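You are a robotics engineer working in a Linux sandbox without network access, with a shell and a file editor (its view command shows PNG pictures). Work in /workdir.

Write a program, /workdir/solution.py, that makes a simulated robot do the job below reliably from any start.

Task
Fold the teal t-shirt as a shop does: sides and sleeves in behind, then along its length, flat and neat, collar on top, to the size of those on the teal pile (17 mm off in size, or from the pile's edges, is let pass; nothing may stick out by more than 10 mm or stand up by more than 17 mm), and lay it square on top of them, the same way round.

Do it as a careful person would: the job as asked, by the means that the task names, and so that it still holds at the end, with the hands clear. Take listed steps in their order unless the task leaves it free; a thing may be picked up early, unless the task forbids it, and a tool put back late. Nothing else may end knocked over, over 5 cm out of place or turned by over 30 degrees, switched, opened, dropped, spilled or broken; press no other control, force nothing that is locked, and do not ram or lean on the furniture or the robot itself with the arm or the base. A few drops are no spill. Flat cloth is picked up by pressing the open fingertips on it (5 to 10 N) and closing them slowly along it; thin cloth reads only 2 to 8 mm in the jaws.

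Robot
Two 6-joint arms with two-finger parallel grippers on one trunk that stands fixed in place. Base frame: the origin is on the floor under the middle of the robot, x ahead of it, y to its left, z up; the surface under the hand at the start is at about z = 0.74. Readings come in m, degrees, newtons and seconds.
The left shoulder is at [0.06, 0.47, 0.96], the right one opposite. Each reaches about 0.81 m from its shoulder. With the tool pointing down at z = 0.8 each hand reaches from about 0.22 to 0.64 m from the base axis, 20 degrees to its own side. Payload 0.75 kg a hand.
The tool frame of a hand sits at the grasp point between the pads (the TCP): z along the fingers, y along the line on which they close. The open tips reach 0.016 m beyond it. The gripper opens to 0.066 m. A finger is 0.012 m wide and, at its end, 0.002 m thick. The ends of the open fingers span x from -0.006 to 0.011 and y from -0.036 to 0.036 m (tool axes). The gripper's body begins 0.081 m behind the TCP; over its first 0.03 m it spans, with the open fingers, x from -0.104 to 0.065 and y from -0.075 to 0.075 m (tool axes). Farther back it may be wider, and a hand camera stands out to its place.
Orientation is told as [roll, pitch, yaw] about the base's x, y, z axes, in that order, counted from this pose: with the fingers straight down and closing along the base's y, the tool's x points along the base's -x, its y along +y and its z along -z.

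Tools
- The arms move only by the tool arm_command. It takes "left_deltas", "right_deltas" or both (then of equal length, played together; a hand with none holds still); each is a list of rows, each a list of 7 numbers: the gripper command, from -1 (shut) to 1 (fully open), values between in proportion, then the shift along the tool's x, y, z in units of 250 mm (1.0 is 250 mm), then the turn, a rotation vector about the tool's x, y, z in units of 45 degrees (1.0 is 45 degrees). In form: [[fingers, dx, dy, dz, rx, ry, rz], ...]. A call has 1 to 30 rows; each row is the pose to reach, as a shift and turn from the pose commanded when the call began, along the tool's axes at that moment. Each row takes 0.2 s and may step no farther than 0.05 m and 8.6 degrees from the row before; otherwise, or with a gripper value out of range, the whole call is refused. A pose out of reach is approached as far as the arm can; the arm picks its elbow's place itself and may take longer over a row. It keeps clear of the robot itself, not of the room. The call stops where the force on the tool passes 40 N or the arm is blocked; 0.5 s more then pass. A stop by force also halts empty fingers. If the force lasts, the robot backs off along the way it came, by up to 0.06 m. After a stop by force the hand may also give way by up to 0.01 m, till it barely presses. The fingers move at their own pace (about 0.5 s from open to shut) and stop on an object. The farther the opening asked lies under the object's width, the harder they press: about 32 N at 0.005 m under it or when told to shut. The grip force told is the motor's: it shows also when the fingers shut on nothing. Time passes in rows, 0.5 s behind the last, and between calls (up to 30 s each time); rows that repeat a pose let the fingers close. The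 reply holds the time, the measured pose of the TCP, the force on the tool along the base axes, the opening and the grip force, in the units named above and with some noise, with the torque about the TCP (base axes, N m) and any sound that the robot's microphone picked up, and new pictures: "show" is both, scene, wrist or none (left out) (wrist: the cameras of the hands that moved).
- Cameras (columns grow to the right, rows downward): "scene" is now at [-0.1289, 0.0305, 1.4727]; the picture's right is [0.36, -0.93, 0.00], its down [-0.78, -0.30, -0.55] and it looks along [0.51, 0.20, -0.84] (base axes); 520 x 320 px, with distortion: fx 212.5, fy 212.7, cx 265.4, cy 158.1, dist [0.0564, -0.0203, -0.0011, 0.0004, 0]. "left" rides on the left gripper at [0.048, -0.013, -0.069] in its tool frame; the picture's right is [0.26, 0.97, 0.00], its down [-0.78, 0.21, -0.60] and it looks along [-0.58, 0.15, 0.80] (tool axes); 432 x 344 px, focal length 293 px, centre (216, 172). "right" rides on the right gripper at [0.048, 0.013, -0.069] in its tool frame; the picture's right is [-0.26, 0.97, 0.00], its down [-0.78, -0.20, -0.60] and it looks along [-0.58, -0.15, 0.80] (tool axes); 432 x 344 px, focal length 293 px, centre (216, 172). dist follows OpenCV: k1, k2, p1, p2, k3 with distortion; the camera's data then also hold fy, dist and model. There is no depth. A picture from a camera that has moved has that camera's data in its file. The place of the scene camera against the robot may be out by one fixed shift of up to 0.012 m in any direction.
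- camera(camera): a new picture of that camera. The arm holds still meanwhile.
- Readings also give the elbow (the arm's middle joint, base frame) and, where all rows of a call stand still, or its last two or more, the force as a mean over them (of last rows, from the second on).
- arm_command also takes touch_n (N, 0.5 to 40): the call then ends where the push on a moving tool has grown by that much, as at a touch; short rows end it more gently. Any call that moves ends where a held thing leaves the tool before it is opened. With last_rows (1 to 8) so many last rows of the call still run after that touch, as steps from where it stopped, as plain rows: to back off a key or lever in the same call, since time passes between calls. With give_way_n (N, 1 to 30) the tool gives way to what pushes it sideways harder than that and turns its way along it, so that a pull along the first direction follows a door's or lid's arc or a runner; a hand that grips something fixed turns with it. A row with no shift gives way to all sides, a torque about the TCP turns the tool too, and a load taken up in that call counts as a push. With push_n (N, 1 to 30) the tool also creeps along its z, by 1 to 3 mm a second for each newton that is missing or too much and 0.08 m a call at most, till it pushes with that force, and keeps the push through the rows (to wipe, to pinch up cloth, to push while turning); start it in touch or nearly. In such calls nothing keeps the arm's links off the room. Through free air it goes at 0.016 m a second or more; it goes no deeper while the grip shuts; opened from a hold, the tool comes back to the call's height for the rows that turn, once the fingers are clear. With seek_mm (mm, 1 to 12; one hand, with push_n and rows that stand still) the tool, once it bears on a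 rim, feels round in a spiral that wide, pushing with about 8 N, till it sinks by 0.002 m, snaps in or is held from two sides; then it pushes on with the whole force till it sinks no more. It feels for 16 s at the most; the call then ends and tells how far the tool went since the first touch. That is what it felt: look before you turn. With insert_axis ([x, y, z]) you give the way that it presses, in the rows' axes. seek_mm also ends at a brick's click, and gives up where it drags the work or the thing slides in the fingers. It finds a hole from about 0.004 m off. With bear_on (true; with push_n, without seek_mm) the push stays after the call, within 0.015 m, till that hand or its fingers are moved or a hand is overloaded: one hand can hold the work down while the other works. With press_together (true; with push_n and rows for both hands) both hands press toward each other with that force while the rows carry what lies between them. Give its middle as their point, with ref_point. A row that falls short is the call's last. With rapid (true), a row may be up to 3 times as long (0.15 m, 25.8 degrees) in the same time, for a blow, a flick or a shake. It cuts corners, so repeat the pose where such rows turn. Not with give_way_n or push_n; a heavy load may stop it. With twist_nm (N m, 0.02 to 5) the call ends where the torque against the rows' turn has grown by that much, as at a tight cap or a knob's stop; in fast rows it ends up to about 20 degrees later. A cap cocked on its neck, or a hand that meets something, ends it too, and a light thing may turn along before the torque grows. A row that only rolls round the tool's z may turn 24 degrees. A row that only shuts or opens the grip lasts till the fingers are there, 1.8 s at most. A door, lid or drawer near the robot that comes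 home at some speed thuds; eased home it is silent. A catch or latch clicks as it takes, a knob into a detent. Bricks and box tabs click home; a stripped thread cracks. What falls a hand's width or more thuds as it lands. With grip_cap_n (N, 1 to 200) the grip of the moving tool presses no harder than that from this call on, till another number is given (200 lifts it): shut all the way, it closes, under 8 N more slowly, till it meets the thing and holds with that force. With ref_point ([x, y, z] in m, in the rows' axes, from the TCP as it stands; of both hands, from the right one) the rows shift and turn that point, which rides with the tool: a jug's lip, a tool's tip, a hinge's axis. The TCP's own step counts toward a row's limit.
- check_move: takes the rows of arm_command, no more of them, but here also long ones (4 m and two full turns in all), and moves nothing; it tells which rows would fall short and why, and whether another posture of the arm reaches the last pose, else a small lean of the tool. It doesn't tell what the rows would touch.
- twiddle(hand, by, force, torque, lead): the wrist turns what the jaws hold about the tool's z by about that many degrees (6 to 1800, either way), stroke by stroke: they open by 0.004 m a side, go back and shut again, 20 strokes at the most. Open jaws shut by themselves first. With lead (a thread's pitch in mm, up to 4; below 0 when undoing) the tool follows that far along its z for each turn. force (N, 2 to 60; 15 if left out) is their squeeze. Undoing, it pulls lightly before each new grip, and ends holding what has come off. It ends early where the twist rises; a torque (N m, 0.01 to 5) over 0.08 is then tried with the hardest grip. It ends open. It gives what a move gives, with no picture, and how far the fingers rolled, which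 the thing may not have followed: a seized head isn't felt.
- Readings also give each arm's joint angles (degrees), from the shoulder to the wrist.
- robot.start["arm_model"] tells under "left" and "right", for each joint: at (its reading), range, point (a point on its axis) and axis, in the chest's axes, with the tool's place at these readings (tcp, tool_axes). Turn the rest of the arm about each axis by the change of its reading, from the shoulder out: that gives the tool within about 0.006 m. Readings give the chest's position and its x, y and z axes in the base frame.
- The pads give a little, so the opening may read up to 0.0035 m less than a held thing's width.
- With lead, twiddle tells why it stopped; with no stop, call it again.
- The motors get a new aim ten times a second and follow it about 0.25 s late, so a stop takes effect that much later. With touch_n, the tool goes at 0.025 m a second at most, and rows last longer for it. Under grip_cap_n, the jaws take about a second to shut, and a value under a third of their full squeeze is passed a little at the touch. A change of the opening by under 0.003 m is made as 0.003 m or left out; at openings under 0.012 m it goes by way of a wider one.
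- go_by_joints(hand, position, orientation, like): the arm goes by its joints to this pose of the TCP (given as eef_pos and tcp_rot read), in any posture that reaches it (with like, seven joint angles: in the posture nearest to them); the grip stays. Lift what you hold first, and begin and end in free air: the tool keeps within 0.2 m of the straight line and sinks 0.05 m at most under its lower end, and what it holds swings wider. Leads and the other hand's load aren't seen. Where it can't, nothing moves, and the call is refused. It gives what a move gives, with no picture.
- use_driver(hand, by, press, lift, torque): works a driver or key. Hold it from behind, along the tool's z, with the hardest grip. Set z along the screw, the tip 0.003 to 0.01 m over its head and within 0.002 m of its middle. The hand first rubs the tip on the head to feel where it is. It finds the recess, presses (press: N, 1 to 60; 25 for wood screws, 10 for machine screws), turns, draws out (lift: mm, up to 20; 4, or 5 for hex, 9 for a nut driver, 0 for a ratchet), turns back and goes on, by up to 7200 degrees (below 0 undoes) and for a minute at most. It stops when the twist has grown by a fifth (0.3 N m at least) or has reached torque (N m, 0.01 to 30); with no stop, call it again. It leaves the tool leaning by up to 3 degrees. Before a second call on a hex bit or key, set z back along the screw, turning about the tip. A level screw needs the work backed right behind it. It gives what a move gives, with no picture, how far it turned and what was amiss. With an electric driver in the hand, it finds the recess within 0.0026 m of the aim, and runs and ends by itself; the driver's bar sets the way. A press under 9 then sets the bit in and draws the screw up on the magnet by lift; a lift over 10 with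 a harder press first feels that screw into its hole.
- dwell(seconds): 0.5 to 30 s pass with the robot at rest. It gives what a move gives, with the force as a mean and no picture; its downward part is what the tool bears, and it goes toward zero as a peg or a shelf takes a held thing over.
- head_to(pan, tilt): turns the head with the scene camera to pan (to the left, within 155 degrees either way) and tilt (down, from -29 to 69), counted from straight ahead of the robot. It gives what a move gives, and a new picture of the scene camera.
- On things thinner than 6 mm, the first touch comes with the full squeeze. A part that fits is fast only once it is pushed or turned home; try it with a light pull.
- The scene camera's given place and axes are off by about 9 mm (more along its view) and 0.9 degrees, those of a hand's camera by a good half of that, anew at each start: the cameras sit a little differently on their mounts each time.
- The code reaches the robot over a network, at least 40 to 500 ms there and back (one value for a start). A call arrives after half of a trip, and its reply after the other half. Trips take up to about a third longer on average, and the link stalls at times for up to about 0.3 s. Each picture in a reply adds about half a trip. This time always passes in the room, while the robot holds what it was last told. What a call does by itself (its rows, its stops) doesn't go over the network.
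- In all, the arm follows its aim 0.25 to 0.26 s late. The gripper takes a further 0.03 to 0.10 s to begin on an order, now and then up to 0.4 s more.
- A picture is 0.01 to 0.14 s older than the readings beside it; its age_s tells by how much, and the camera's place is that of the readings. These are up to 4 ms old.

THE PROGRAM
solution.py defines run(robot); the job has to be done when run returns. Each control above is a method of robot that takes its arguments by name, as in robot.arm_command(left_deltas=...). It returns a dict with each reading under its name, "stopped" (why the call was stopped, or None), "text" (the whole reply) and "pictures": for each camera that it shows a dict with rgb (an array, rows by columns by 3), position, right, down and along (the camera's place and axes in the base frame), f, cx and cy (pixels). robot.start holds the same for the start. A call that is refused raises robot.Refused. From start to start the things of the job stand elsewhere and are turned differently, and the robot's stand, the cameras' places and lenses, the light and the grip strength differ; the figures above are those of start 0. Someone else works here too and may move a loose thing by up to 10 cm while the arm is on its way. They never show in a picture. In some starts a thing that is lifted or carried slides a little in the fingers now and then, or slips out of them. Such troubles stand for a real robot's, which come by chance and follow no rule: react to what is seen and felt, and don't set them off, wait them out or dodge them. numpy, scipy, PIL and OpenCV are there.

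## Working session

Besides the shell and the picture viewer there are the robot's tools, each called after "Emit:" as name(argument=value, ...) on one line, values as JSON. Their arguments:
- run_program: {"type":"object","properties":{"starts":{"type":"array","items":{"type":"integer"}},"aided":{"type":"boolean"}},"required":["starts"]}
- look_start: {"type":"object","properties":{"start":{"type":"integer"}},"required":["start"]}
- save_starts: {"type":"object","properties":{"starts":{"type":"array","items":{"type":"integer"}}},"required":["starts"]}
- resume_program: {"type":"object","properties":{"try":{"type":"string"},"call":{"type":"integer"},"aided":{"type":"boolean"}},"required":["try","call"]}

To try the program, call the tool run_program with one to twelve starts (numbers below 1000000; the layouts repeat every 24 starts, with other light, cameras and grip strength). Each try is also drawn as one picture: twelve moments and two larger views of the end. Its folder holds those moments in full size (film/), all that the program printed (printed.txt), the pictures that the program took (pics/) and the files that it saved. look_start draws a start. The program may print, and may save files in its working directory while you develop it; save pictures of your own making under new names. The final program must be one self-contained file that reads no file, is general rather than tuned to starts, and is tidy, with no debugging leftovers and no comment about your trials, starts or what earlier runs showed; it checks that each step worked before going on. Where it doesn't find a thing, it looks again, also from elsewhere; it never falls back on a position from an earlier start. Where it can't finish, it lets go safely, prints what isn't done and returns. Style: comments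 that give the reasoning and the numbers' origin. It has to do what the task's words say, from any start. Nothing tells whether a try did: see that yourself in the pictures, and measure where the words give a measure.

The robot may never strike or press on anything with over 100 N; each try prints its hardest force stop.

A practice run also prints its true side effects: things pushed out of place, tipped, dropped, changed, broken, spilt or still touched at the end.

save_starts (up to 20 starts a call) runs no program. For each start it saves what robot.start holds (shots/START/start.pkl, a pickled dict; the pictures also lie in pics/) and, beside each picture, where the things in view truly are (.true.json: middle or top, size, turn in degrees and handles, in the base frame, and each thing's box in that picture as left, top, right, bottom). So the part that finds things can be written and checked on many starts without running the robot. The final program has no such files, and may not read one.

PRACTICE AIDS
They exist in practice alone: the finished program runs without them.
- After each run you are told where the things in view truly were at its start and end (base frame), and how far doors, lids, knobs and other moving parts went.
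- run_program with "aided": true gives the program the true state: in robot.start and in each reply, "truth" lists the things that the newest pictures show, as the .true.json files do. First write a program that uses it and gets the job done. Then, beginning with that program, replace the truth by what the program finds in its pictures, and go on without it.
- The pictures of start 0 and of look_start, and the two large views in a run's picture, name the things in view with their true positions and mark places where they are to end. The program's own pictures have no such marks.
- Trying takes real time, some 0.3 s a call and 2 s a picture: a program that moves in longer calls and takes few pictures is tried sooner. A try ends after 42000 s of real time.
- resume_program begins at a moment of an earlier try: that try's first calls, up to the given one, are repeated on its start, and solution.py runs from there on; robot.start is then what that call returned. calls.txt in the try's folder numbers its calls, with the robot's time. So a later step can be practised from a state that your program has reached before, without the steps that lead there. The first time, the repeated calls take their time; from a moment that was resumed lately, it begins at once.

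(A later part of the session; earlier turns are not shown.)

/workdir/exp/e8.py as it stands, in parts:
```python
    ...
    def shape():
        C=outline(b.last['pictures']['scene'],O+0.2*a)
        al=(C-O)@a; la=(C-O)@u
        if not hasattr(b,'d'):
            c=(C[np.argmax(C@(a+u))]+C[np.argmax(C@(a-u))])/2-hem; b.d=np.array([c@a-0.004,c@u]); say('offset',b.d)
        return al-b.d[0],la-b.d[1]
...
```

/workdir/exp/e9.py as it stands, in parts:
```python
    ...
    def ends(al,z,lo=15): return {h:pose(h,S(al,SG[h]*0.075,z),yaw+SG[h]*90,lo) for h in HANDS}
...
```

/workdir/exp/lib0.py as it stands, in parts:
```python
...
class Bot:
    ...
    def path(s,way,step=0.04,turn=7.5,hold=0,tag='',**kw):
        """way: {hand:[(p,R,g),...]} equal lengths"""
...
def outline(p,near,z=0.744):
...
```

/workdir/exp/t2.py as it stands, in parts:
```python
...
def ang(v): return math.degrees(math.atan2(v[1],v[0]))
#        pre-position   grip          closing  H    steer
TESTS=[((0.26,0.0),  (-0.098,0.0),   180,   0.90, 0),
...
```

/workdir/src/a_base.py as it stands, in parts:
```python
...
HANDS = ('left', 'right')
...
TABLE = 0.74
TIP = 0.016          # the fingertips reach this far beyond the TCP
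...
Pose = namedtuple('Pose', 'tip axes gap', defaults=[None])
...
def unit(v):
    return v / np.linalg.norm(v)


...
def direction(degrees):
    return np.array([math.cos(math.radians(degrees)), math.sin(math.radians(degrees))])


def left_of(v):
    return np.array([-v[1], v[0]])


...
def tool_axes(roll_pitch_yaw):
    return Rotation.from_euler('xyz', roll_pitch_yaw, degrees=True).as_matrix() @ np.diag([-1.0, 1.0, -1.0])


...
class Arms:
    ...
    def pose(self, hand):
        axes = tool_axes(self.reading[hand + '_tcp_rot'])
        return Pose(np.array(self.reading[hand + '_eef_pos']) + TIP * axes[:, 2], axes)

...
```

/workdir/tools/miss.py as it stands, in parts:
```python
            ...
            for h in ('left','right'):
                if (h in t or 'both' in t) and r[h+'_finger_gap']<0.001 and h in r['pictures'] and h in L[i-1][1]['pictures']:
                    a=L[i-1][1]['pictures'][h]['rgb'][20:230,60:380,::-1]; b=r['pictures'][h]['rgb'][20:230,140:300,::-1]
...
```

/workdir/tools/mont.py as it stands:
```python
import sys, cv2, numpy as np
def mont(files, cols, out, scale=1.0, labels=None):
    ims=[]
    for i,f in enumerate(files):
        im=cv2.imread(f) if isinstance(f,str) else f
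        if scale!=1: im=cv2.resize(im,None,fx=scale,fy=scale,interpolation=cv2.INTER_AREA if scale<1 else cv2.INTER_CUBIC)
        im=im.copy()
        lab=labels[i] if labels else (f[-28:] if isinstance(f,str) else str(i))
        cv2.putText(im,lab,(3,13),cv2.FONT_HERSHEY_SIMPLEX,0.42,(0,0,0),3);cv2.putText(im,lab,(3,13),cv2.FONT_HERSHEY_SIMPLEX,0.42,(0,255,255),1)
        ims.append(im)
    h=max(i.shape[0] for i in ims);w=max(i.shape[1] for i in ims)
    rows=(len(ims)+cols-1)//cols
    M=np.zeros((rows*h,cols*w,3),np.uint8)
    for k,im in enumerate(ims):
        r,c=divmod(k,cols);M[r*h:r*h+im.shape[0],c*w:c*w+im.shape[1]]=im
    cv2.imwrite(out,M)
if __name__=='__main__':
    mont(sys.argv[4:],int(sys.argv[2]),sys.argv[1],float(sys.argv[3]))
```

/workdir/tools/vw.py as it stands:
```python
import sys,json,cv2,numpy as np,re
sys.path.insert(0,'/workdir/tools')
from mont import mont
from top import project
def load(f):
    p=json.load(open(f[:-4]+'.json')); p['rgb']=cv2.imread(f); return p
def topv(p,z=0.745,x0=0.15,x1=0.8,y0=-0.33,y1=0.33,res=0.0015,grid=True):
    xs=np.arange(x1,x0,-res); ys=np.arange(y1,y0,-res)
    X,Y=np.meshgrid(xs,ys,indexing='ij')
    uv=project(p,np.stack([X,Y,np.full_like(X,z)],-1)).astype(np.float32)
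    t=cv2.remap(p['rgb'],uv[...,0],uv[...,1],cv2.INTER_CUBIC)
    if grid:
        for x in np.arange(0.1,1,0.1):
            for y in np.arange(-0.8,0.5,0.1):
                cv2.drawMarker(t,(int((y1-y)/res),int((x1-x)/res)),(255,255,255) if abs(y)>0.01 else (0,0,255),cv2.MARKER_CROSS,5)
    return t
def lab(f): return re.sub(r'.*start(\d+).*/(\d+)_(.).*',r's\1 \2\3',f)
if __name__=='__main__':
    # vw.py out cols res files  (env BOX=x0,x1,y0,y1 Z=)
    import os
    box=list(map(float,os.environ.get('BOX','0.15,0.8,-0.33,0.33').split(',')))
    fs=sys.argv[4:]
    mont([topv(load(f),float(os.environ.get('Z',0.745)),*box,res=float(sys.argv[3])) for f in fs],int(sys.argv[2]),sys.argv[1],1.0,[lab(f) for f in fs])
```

View /workdir/v/a.png

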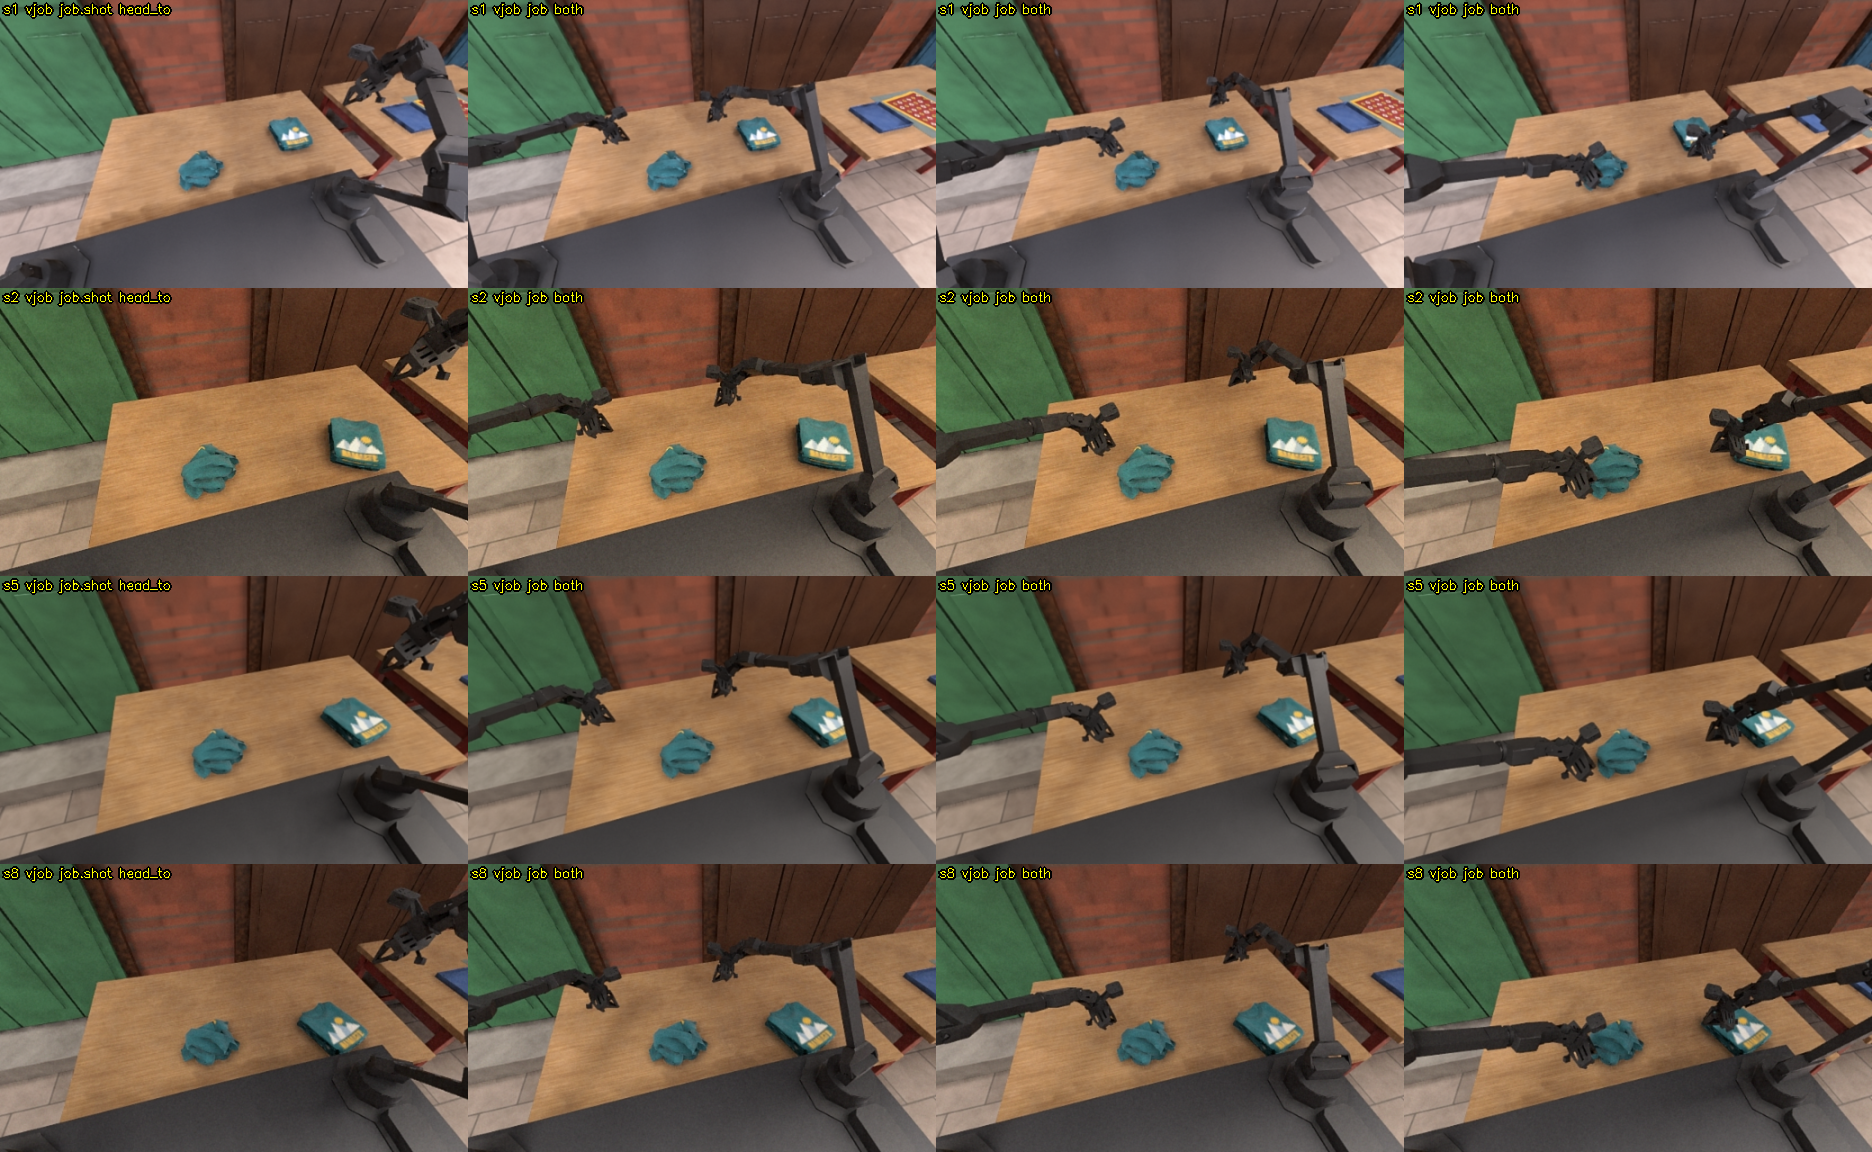

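View /workdir/v/b.png

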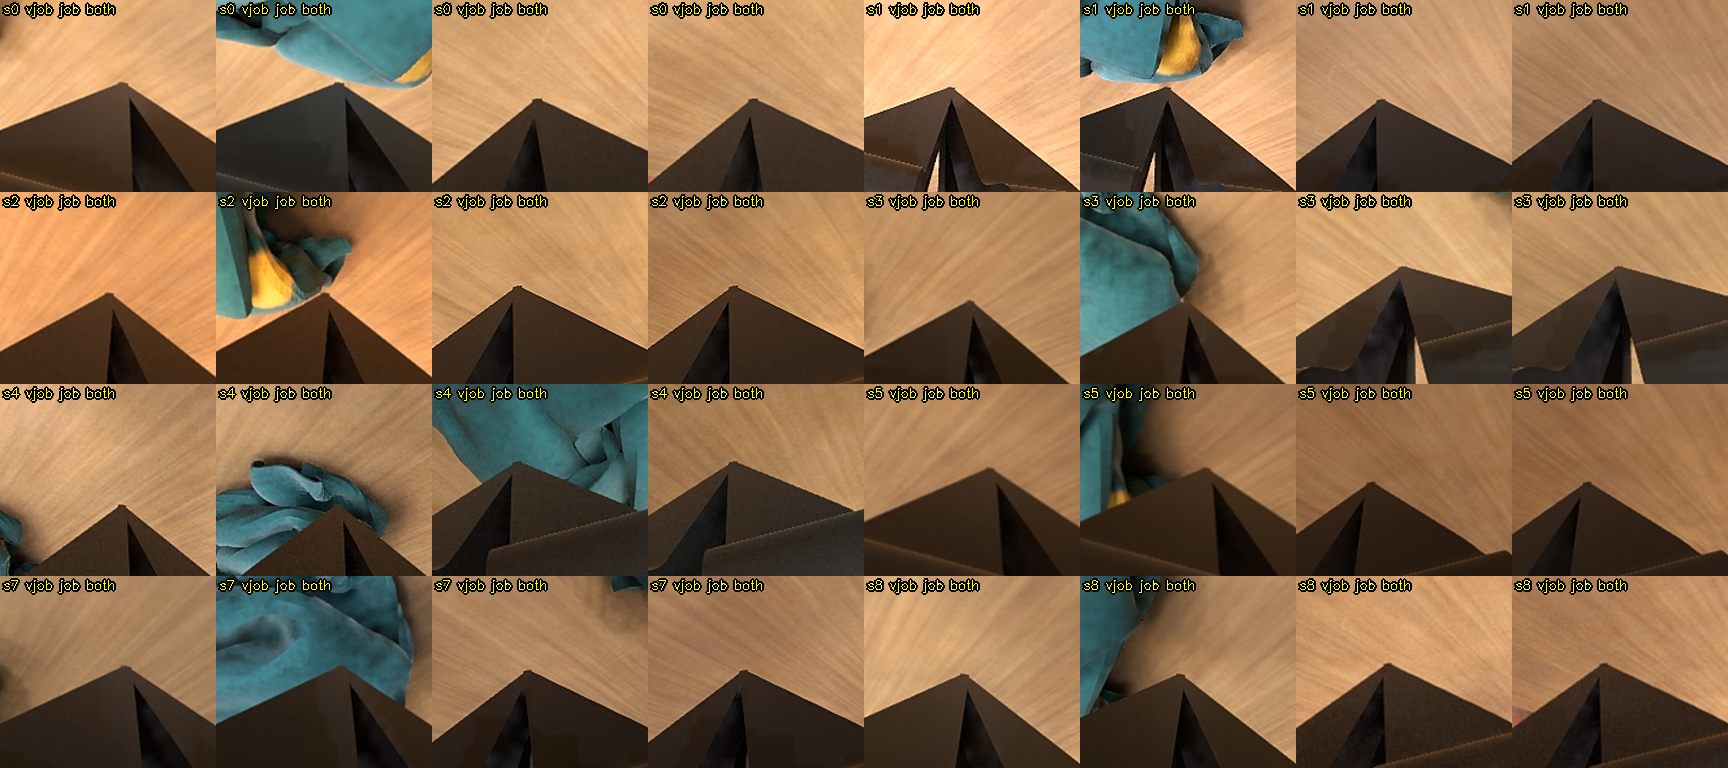

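```bash
cd /workdir && cat > src/b_vision.py <<'E'

# ---------------------------------------------------------------- pictures

class View:
    """A picture with its camera, corrected by a turn and a shift in the camera's own axes."""

    def __init__(self, picture, correction=np.zeros(6)):
        self.picture = picture
        self.rgb = np.asarray(picture['rgb'], np.float32)
        axes = np.column_stack([picture['right'], picture['down'], picture['along']])
        self.eye = np.array(picture['position']) + axes @ correction[3:]
        self.axes = axes @ Rotation.from_rotvec(correction[:3]).as_matrix()

    def pixels(self, points):
        p = self.picture
        local = (points - self.eye) @ self.axes
        depth = np.maximum(local[..., 2], 1e-3)
        x, y = np.clip(local[..., 0] / depth, -2, 2), np.clip(local[..., 1] / depth, -2, 2)
        k1, k2, p1, p2, k3 = p.get('dist', (0, 0, 0, 0, 0))
        r2 = x * x + y * y
        radial = np.maximum(1 + r2 * (k1 + r2 * (k2 + r2 * k3)), 0.8)
        u = x * radial + 2 * p1 * x * y + p2 * (r2 + 2 * x * x)
        v = y * radial + 2 * p2 * x * y + p1 * (r2 + 2 * y * y)
        return np.stack([u * p['f'] + p['cx'], v * p.get('fy', p['f']) + p['cy']], -1)

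    def colours(self, grid, height):
        """The picture laid out on a grid of (x, y) places at this height; black where it ends."""
        points = np.concatenate([grid, np.full(grid.shape[:2] + (1,), TABLE + height)], -1)
        at = self.pixels(points).astype(np.float32)
        return cv2.remap(self.rgb, at[..., 0], at[..., 1], cv2.INTER_LINEAR)

    def patches(self, box, height, cell):
        """The outlines of the teal patches within (x0, x1, y0, y1), as (x, y) points, largest first."""
        grid = np.stack(np.meshgrid(np.arange(box[0], box[1], cell), np.arange(box[2], box[3], cell), indexing='ij'), -1)
        teal = tealness(self.colours(grid, height))
        sure = cv2.morphologyEx((teal > 0.07).astype(np.uint8), cv2.MORPH_OPEN, np.ones((3, 3)))
        # The edge lies half way from wood to cloth; the grey robot does too, so only next to sure cloth.
        mask = (cv2.dilate(sure, np.ones((5, 5))) > 0) & (teal > -0.03)
        contours, _ = cv2.findContours(mask.astype(np.uint8), cv2.RETR_EXTERNAL, cv2.CHAIN_APPROX_NONE)
        contours = sorted(contours, key=cv2.contourArea, reverse=True)
        return [grid[c[:, 0, 1], c[:, 0, 0]] for c in contours if cv2.contourArea(c) * cell ** 2 > 1e-4]


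def tealness(rgb):
    """About +0.2 on the cloth, -0.25 on wood and 0 on the robot, in light and in shadow."""
    return (np.minimum(rgb[..., 1], rgb[..., 2]) - rgb[..., 0]) / (rgb.sum(-1) + 10)


def area(outline):
    return cv2.contourArea(outline.astype(np.float32))


def farthest(points, way, band=0.002):
    """The middle of the points that lie farthest along a direction."""
    along = points @ way
    return points[along >= along.max() - band].mean(0)


def fingertip_pixel(view, empty, pose):
    """Where the shut fingers end in a scene picture, or None; empty is that picture without the hands."""
    expected, behind = view.pixels(np.array([pose.tip, pose.tip - 0.03 * pose.axes[:, 2]]))
    pointing = unit(expected - behind)
    offsets = np.stack(np.meshgrid(*[np.arange(-16, 16, 0.2)] * 2), -1)
    at = (expected + offsets).astype(np.float32)
    now, before = (cv2.remap(v.rgb, at[..., 0], at[..., 1], cv2.INTER_LINEAR) for v in (view, empty))
    if np.mean(tealness(before) < -0.05) < 0.9:
        return None
    ratio = now[..., 0] / (before[..., 0] + 1)
    # Half way from the wood's brightness to the black fingers'.
    dark = ratio < (np.percentile(ratio, 75) + np.percentile(ratio, 3)) / 2
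    count, labels, stats, _ = cv2.connectedComponentsWithStats(dark.astype(np.uint8))
    if count < 2 or np.percentile(ratio, 3) > 0.55:
        return None
    end = farthest(offsets[labels == 1 + np.argmax(stats[1:, cv2.CC_STAT_AREA])], pointing, 0.8)
    return expected + end if np.abs(end).max() < 13 else None


def scene_correction(picture, tips, pixels):
    """The camera's turn and shift that bring the fingertips to their pixels.

    The residuals are weighed by what is stated of them: the arms read to about a pixel, and the
    camera is off by about 0.9 degrees and, with its fixed shift, by about 12 mm.
    """
    spread = np.array([math.radians(0.7)] * 3 + [0.009] * 3)

    def residuals(scaled):
        return np.append(View(picture, scaled * spread).pixels(tips) - pixels, scaled)
    return least_squares(residuals, np.zeros(6), loss='soft_l1', f_scale=2.0).x * spread


def wrist_correction(pictures, pose):
    """The hand camera's shift across its view that puts the shut fingertips at their peak in its pictures."""
    # The fingers ride with the camera, so they alone are dark in every picture.
    bright = cv2.GaussianBlur(np.max([np.asarray(p['rgb'], np.float32).max(-1) for p in pictures], 0), (0, 0), 1.0)
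    view = View(pictures[-1])
    peak = pose.tip + 0.005 * pose.axes[:, 0]       # the corner of the fingers' end that faces the camera
    expected = view.pixels(peak)
    u, v = np.round(expected).astype(int)
    window = bright[v - 60:v + 70, u - 70:u + 70].astype(np.uint8)
    dark = cv2.threshold(window, 0, 1, cv2.THRESH_BINARY_INV | cv2.THRESH_OTSU)[1]
    _, labels, stats, _ = cv2.connectedComponentsWithStats(dark)
    rows, columns = np.nonzero(labels == 1 + np.argmax(stats[1:, cv2.CC_STAT_AREA]))
    found = farthest(np.column_stack([columns + u - 70, rows + v - 60]), np.array([0, -1]), 2)
    depth = (peak - view.eye) @ view.axes[:, 2]
    return np.array([0, 0, 0, *((expected - found) * depth / view.picture['f']), 0])

E
cat > tools/core.py <<'E'
import glob,pickle,numpy as np,cv2,sys
sys.path.insert(0,'/workdir/tools')
from mont import mont
for f in sorted(glob.glob('/workdir/src/[a-y]_*.py')): exec(compile(open(f).read(),f,'exec'))
def logs(run,starts=None):
    for d in sorted(glob.glob(f'/workdir/runs/{run}_start*'),key=lambda d:int(d.split('start')[-1])):
        s=int(d.split('start')[-1])
        if starts and s not in starts: continue
        try: yield s,pickle.load(open(d+'/log.pkl','rb'))
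        except FileNotFoundError: pass
def things(r):
    t = r.get('truth'); return (t['things'] if isinstance(t, dict) else t) or []
def true_shirt(r):
    t = [x for x in things(r) if x['name'] == 'teal t-shirt']; return t[0] if t else None
def true_pile(L):
    for _,r,_ in L:
        for x in things(r):
            if x['name'].startswith('folded') and x['centre'][2]>0.785: return x
def pose_of(r,h):
    R=tool_axes(r[h+'_tcp_rot']); return Pose(np.array(r[h+'_eef_pos'])+TIP*R[:,2],R)
np.set_printoptions(precision=4,suppress=True,linewidth=200)
E
cat > /tmp/t.py <<'E'
exec(open('/workdir/tools/core.py').read())
for s,L in logs('021'):
    empty=View(L[2][1]['pictures']['scene']); T=[];P=[];H=[]
    for t,r,_ in L[3:]:
        for h in HANDS:
            p=pose_of(r,h); px=fingertip_pixel(View(r['pictures']['scene']),empty,p)
            if px is not None: T.append(p.tip);P.append(px);H.append(h[0])
    T=np.array(T);P=np.array(P)
    c=scene_correction(empty.picture,T,P); v=View(empty.picture,c)
    res=v.pixels(T)-P
    sh=true_shirt(L[2][1]); pl=true_pile(L); out=[]
    for vv in (empty,v):
        pa=vv.patches((0.2,0.9,-0.85,0.4),0.004,0.002); o=min(pa,key=lambda o:np.linalg.norm(o.mean(0)-sh['centre'][:2]))
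        e=[farthest(o,direction(140))-sh['corners'][0][:2],farthest(o,direction(-100))-sh['corners'][1][:2]]
        A=direction(pl['yaw']+90); U=left_of(A); pc=np.array(pl['centre'][:2])
        g=pc+np.stack(np.meshgrid(np.arange(-.1,.1,.002),np.arange(-.1,.1,.002),indexing='ij'),-1)
        col=vv.colours(g,0.062); w=np.clip(col.min(-1)/np.percentile(col.min(-1),97)-0.7,0,None); m=(g*w[...,None]).sum((0,1))/w.sum()-pc
        out.append(np.round(1000*np.r_[e[0],e[1],m@A,m@U]).astype(int))
    wc=[np.round(1000*wrist_correction([r['pictures'][h] for _,r,_ in L[3:]],pose_of(L[-1][1],h))[3:5],1) for h in HANDS]
    print(s,''.join(H),'rms',res.std().round(2),np.round(np.degrees(c[:3]),1),np.round(1000*c[3:]),*out,*wc)
    print('      ',np.round(res,1).tolist())
E
python /tmp/t.py
```

```text
0 lrlrr rms 0.54 [ 0.2 -0.3 -0.4] [-4.  2. 18.] [  2  -5  20 -11 -60  -6] [  7  -3  24  -6 -53   6] [-2.6  4.4] [-1.6  0.1]
       [[0.7, 0.5], [-0.9, 0.2], [0.8, -0.4], [-0.6, -0.3], [-0.3, -0.0]]
1 lrlrr rms 0.46 [-0.7  0.4  0.1] [ 2. 12. 11.] [ 32  11  36   3 -21  -1] [  8   1  11   0 -54   9] [7.  3.9] [3.3 0.1]
       [[0.6, 0.2], [-0.8, 0.2], [0.6, -0.3], [-0.7, -0.0], [0.2, 0.4]]
2 lrlrlrr rms 0.4 [-0.1 -0.8  0.1] [-5.  6. 20.] [ 12  -2   9 -12 -42 -22] [ 13   9  10   5 -56   8] [0.9 0.1] [3.6 1.6]
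       [[0.5, 0.1], [0.1, 0.4], [0.6, -0.5], [-0.5, 0.1], [-0.1, -0.2], [-0.7, -0.3], [-0.3, 0.5]]
3 rlrlr rms 0.64 [0.4 0.9 0.4] [ 5. -2. 36.] [ -5  27   6  22 -52  21] [  7  -1  16   0 -51   8] [ 1.3 -1.5] [-3.1  6.6]
       [[-0.9, 0.6], [0.9, -0.4], [-0.6, 0.1], [1.2, -0.3], [-0.4, -0.1]]
4 lrlrllr rms 2.52 [0.3 0.1 0.4] [ 4. -5. -4.] [  6   5  17   6 -48  13] [ 17  -1  26  -4 -43  -2] [-3.1 -5.3] [3.3 5.5]
       [[-0.5, 0.5], [-0.3, 0.6], [-0.2, -0.0], [-0.2, -0.1], [-0.4, 0.4], [1.0, -9.5], [0.7, 0.5]]
5 lrlrlrr rms 0.52 [ 0.2 -0.3  0.4] [-6.  5. -1.] [ 13  -8  13 -12 -47 -13] [ 14   4  13   0 -47   4] [-4.8  4. ] [6.  0.1]
       [[-0.4, 0.7], [-0.6, 0.4], [0.6, -0.6], [-0.4, -0.6], [0.9, -0.3], [-0.1, -0.3], [-0.2, 0.5]]
7 lrlrrr rms 0.57 [-0.   0.1 -0.2] [ 5.  3. 19.] [ 12  10  31   2 -61  10] [  9   1  26  -3 -64  13] [-4.1  3.1] [0.4 1.3]
       [[0.9, -0.1], [-0.1, 0.5], [0.3, -0.8], [-0.9, 0.4], [-1.0, -0.2], [0.4, 0.2]]
8 lrlrlr rms 0.95 [-0.3 -0.8  0.5] [-1.  7. 13.] [ 15  -9  36 -18 -54  -2] [ 10   4  28  -1 -52  29] [3.3 0.3] [1.8 3.4]
       [[0.6, 0.2], [0.2, 1.7], [-0.2, -1.1], [-1.1, 1.2], [0.7, -1.5], [-0.8, -0.2]]
11 lrlrr rms 0.48 [-0.3  0.5 -0.1] [ 0.  6. 10.] [ 33  34  23  13 -41   9] [ 23  25   9   5 -51   9] [ 0.7 10.4] [1.8 7.4]
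       [[0.1, 0.4], [-0.7, -0.1], [1.0, -0.2], [-0.7, -0.0], [0.3, 0.0]]
14 lrlr rms 0.31 [-1.   0.2  0.6] [1. 8. 2.] [ 42  16  50   6 -10  16] [ 19  15  19   8 -48   9] [-5.6  6.1] [-0.4 -1.3]
       [[-0.1, -0.3], [-0.1, 0.5], [0.1, -0.2], [0.1, 0.6]]
```

```bash
cd /workdir && cat > /tmp/t.py <<'E'
exec(open('/workdir/tools/core.py').read())
D=[]
for s,L in logs('021'):
    empty=View(L[2][1]['pictures']['scene']); T=[];P=[];Z=[];X=[]
    for t,r,_ in L[3:]:
        for h in HANDS:
            p=pose_of(r,h); px=fingertip_pixel(View(r['pictures']['scene']),empty,p)
            if px is not None: T.append(p.tip);P.append(px);Z.append(p.axes[:,2]);X.append(p.axes[:,0])
    D.append((s,L,empty,np.array(T),np.array(P),np.array(Z),np.array(X)))
for dz in (0,0.002,0.004,0.006):
  for dx in (-0.003,0,0.003):
    R=[];C=[];O=[]
    for s,L,empty,T,P,Z,X in D:
        T2=T-dz*Z+dx*X; c=scene_correction(empty.picture,T2,P); v=View(empty.picture,c); R+=list(np.abs(v.pixels(T2)-P).ravel()); C.append(np.r_[np.degrees(c[:3]),1000*c[3:]])
        pl=true_pile(L); A=direction(pl['yaw']+90); U=left_of(A); pc=np.array(pl['centre'][:2])
        g=pc+np.stack(np.meshgrid(np.arange(-.1,.1,.002),np.arange(-.1,.1,.002),indexing='ij'),-1)
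        col=v.colours(g,0.062); w=np.clip(col.min(-1)/np.percentile(col.min(-1),97)-0.7,0,None); m=(g*w[...,None]).sum((0,1))/w.sum()-pc
        O.append([1000*m@A,1000*m@U])
    print(dz,dx,np.mean(np.minimum(R,2)).round(3),np.mean(C,0).round(1),np.std(C,0).round(1),np.mean(O,0).round(1),np.std(O,0).round(1))
E
python /tmp/t.py
```

```text
0 -0.003 0.616 [ 0.  -0.   0.2 -0.8  4.9 17.8] [ 0.4  0.5  0.3  3.8  4.7 11.7] [-49.4  11.3] [5.7 7.4]
0 0 0.473 [-0.1  0.   0.2 -0.   4.1 12.2] [ 0.4  0.5  0.3  3.8  4.6 11.2] [-51.9   9.3] [5.3 7.5]
0 0.003 0.38 [-0.3  0.   0.2  0.8  3.4  6.7] [ 0.4  0.5  0.3  3.9  4.6 10.7] [-54.3   7.3] [5.1 7.8]
0.002 -0.003 0.547 [-0.  -0.   0.2 -0.5  3.8 14.2] [ 0.4  0.5  0.3  3.8  4.6 11.4] [-48.8   9.2] [5.3 7.5]
0.002 0 0.423 [-0.1  0.   0.2  0.3  3.1  8.7] [ 0.4  0.5  0.3  3.9  4.6 10.9] [-51.2   7.2] [5.1 7.7]
0.002 0.003 0.357 [-0.3  0.   0.2  1.1  2.3  3.3] [ 0.4  0.5  0.3  3.9  4.5 10.6] [-53.6   5.2] [5. 8.]
0.004 -0.003 0.486 [-0.  -0.   0.2 -0.2  2.7 10.8] [ 0.4  0.5  0.3  3.9  4.6 11.1] [-48.1   7.2] [5.1 7.7]
0.004 0 0.388 [-0.1  0.   0.2  0.6  2.   5.3] [ 0.4  0.5  0.3  3.9  4.6 10.7] [-50.5   5.2] [5.  7.9]
0.004 0.003 0.345 [-0.3  0.   0.2  1.4  1.3 -0.1] [ 0.4  0.5  0.3  3.9  4.6 10.6] [-52.9   3.2] [5.  8.3]
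0.006 -0.003 0.435 [-0.  -0.   0.2  0.2  1.6  7.3] [ 0.4  0.5  0.3  3.9  4.6 10.9] [-47.4   5.1] [5. 8.]
0.006 0 0.361 [-0.1  0.   0.2  0.9  1.   1.9] [ 0.4  0.5  0.3  3.9  4.6 10.6] [-49.8   3.2] [5.  8.3]
0.006 0.003 0.356 [-0.3  0.   0.2  1.7  0.3 -3.4] [ 0.4  0.5  0.3  3.9  4.6 10.6] [-52.2   1.2] [5.2 8.7]
```

```bash
cd /workdir && CROP=130,40,400,260 python tools/pics.py v/a.png 5 1.3 011 's:^drag,s:^pinch:2,s:^raise,s:^length,s:^rel4' 2,4,7 && python tools/pics.py v/b.png 4 1.0 011 'l:^hover:2,l:^length,r:^length,r:^v3' 2,4,7; grep -A4 -E "raise|length|rel4" runs/011_start2/log.txt | cut -c1-170
```

```text
[32] raise both t=93.0 real=787 stop=None []
     left [0.303, 0.0723, 0.9158] [-6.7, 11.0, 91.0] err [ -5.   3. -20.] F [-0.2, -0.3, -1.1] gap 0.0036 27.1
     right [0.309, -0.0907, 0.9238] [7.8, 10.9, -87.8] err [ -3.  -3. -12.] F [0.2, 0.6, -1.6] gap 0.0016 26.5
     shirt [[0.608, 0.057, 0.771], [0.61, -0.039, 0.759], [0.326, 0.044, 0.872], [0.365, -0.021, 0.838]] [0.289, -0.004, 0.917] 0.41 0.931
hem 0.36743274381585217
[33] length both t=95.6 real=815 stop=None []
     left [0.5606, 0.0788, 0.7748] [-12.1, 9.9, 90.8] err [ -8.   3. -11.] F [-3.2, 1.2, 1.9] gap 0.0036 27.4
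     right [0.5673, -0.0805, 0.7804] [12.9, 9.8, -87.7] err [-5. -1. -5.] F [-4.5, -2.4, 1.5] gap 0.0016 26.4
     shirt [[0.624, 0.057, 0.757], [0.62, -0.038, 0.756], [0.477, 0.037, 0.767], [0.469, 0.019, 0.745]] [0.551, 0.003, 0.776] 0.29 0.788
[34] rel4 both t=100.6 real=846 stop=None []
     left [0.3291, 0.3578, 0.9229] [-0.1, -9.4, -34.8] err [-1. -2. -7.] F [1.6, -0.8, -0.1] gap 0.0252 0.0
     right [0.3317, -0.3567, 0.9278] [0.6, -10.2, 34.3] err [ 2.  3. -2.] F [1.8, 1.7, -0.2] gap 0.025 0.1
     shirt [[0.625, 0.057, 0.757], [0.621, -0.039, 0.755], [0.475, 0.037, 0.767], [0.469, 0.019, 0.744]] [0.6, 0.005, 0.749] 0.29 0.785
   !! margin right -0.037
```

View /workdir/v/a.png

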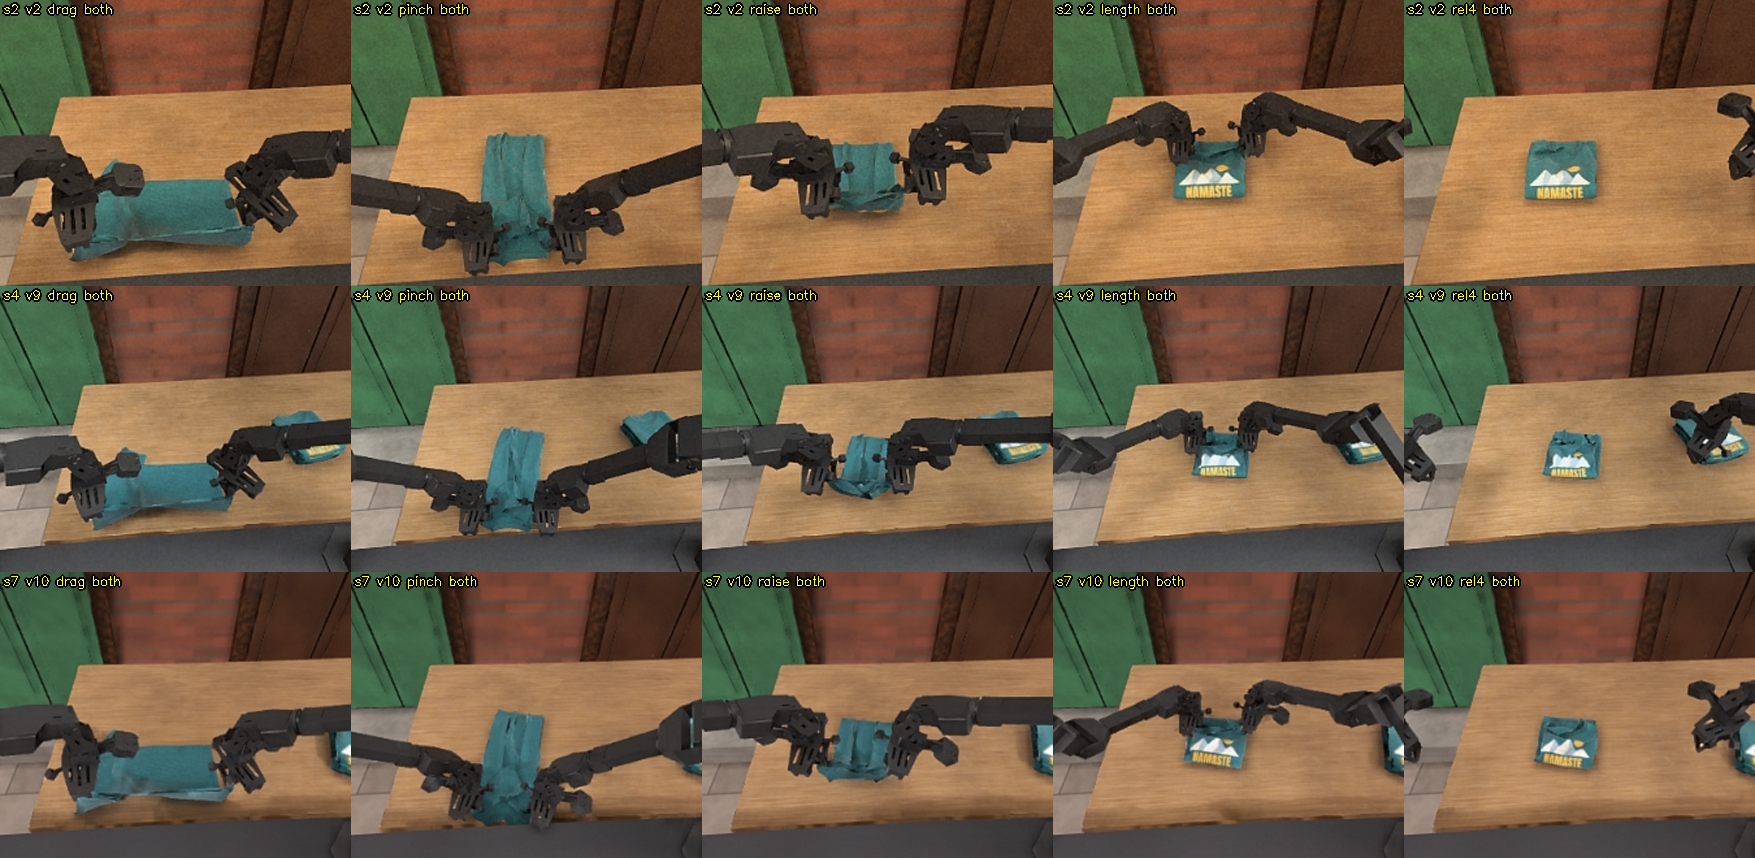

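View /workdir/v/b.png

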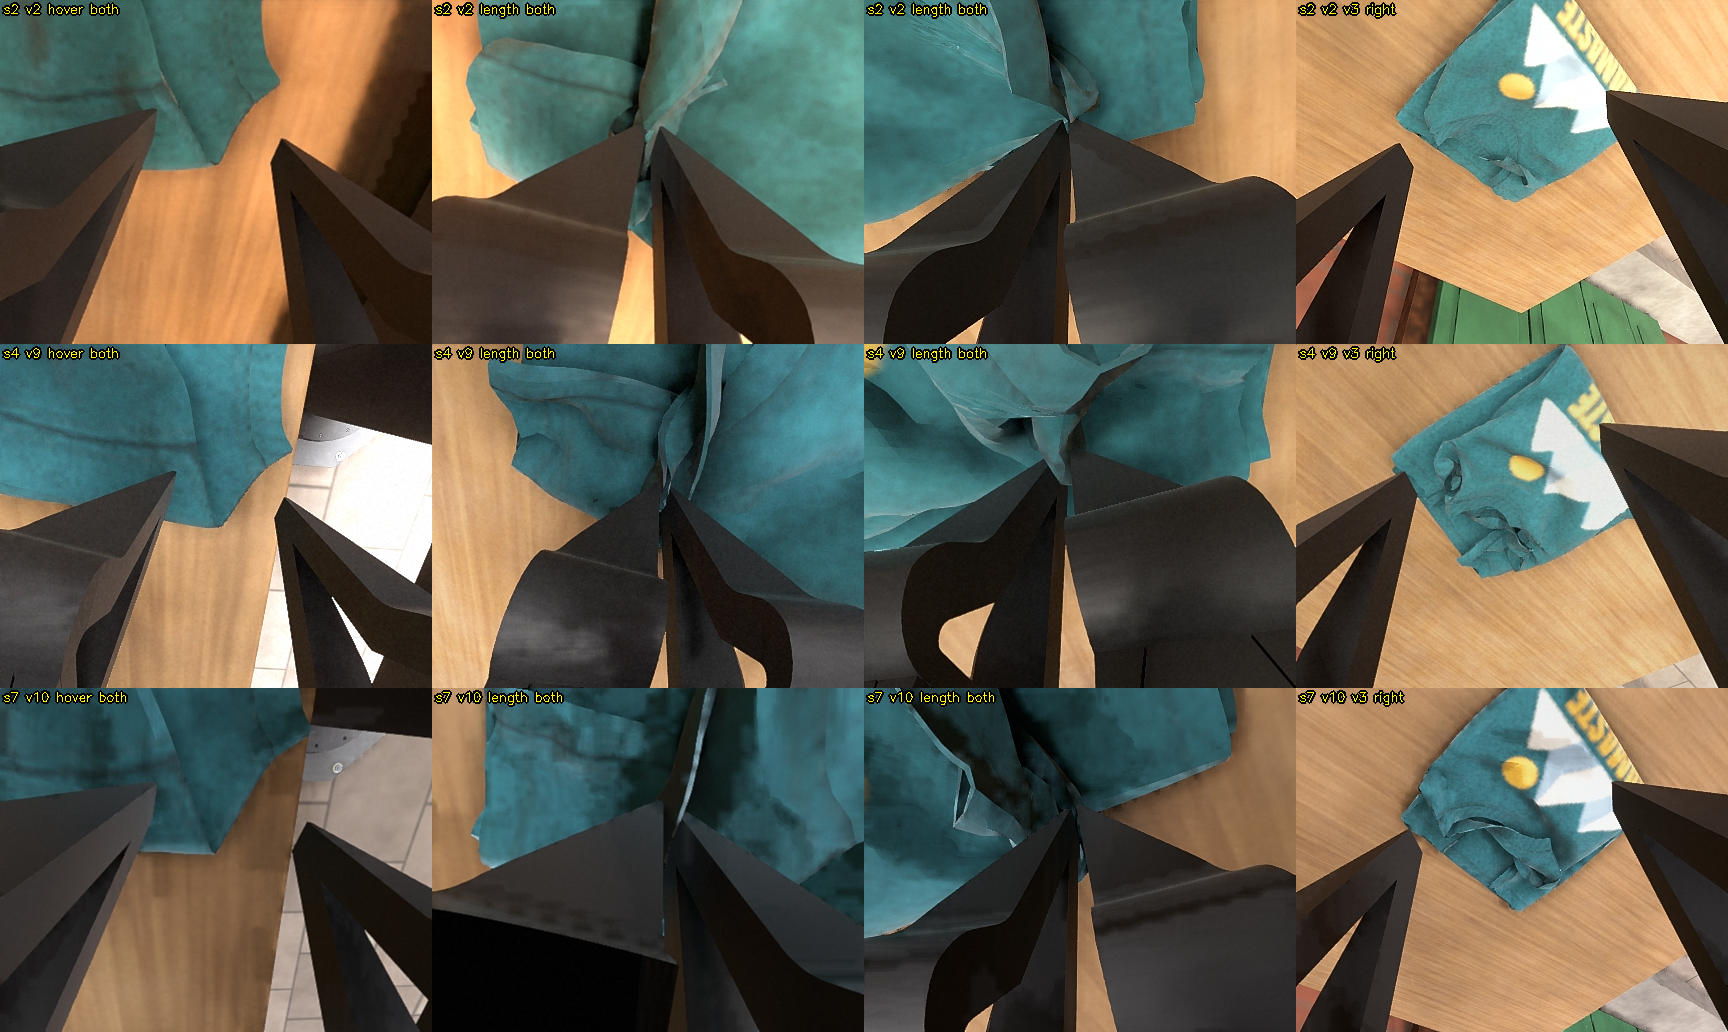

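```bash
cd /workdir && cat > /tmp/t.py <<'E'
exec(open('/workdir/tools/core.py').read())
import re,json
rows=[]
for f in glob.glob('runs/0*/log.txt'):
    tag=''
    for l in open(f):
        if l.startswith('['): tag=l.split()[1]
        m=re.match(r'\s+shirt (\[\[.*?\]\]) (\[.*?\]) (\S+) (\S+)',l)
        if m:
            oc=np.array(json.loads(m[1])); n=np.array(json.loads(m[2]))
            w=np.linalg.norm(oc[0]-oc[1]); d0=np.linalg.norm(oc[0]-n); d1=np.linalg.norm(oc[1]-n)
            rows.append((np.linalg.norm((oc[0]+oc[1])/2-n),w,max(d0,d1),np.linalg.norm(oc[2]-oc[3]),max(np.linalg.norm(oc[0]-oc[3]),np.linalg.norm(oc[1]-oc[2])),float(m[3]),f[5:16],tag))
for k in range(5):
    print(k,[(round(r[k],3),r[5],r[6],r[7]) for r in sorted(rows,key=lambda r:-r[k])[:60:10]])
print(json.load(open('shots/0/pics/000_scene.true.json')))
E
python /tmp/t.py
```

```text
0 [(np.float64(0.427), 0.78, '008_start7/', 'sleeve'), (np.float64(0.42), 0.6, '008_start11', 'down'), (np.float64(0.418), 0.95, '009_start0/', 'park'), (np.float64(0.417), 0.92, '008_start2/', 'park'), (np.float64(0.417), 0.58, '008_start8/', 'pinch'), (np.float64(0.416), 0.57, '008_start5/', 'hem')]
1 [(np.float64(0.329), 0.64, '007_start6/', 'pinch'), (np.float64(0.326), 0.7, '007_start5/', 'both'), (np.float64(0.326), 0.67, '005_start0/', 'both'), (np.float64(0.325), 0.68, '010_start6/', 'park'), (np.float64(0.325), 0.67, '009_start0/', 'park'), (np.float64(0.325), 0.66, '011_start0/', 'lay')]
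2 [(np.float64(0.455), 0.94, '009_start11', 'park'), (np.float64(0.451), 0.94, '010_start10', 'down'), (np.float64(0.45), 0.94, '010_start10', 'pinch'), (np.float64(0.448), 0.95, '009_start0/', 'down'), (np.float64(0.446), 0.92, '009_start11', 'pinch'), (np.float64(0.445), 0.93, '008_start11', 'pinch')]
3 [(np.float64(0.484), 0.7, '011_start10', 'down'), (np.float64(0.48), 0.68, '011_start10', 'lay'), (np.float64(0.478), 0.69, '011_start2/', 'down'), (np.float64(0.477), 0.68, '009_start6/', 'lay'), (np.float64(0.476), 0.69, '011_start11', 'park'), (np.float64(0.475), 0.68, '008_start6/', 'park')]
4 [(np.float64(0.361), 0.71, '010_start10', 'flip'), (np.float64(0.356), 0.74, '008_start0/', 'sleeve'), (np.float64(0.355), 0.44, '010_start1/', 'down'), (np.float64(0.355), 0.57, '010_start6/', 'side'), (np.float64(0.354), 0.88, '009_start4/', 'hem'), (np.float64(0.352), 0.48, '010_start2/', 'v2')]
{'time_s': 0.0, 'things': [{'name': 'teal t-shirt', 'centre': [0.423, 0.073, 0.768], 'corners': [[0.364, 0.178, 0.753], [0.371, -0.026, 0.751], [0.516, -0.012, 0.747], [0.461, 0.165, 0.778]], 'top_z': 0.813, 'own_corners': [[0.37, 0.112, 0.742], [0.367, 0.02, 0.742], [0.386, -0.016, 0.741], [0.41, 0.166, 0.741]], 'lies_open': 0.21, 'neck': [0.51, 0.02, 0.742], 'box': [278, 128, 333, 168]}, {'name': 'folded teal t-shirt', 'centre': [0.45, -0.392, 0.792], 'size': [0.189, 0.229, 0.021], 'yaw': -94.0, 'tilt': 0, 'foot_top_z': [0.782, 0.802], 'box': [413, 146, 474, 211]}]}
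```

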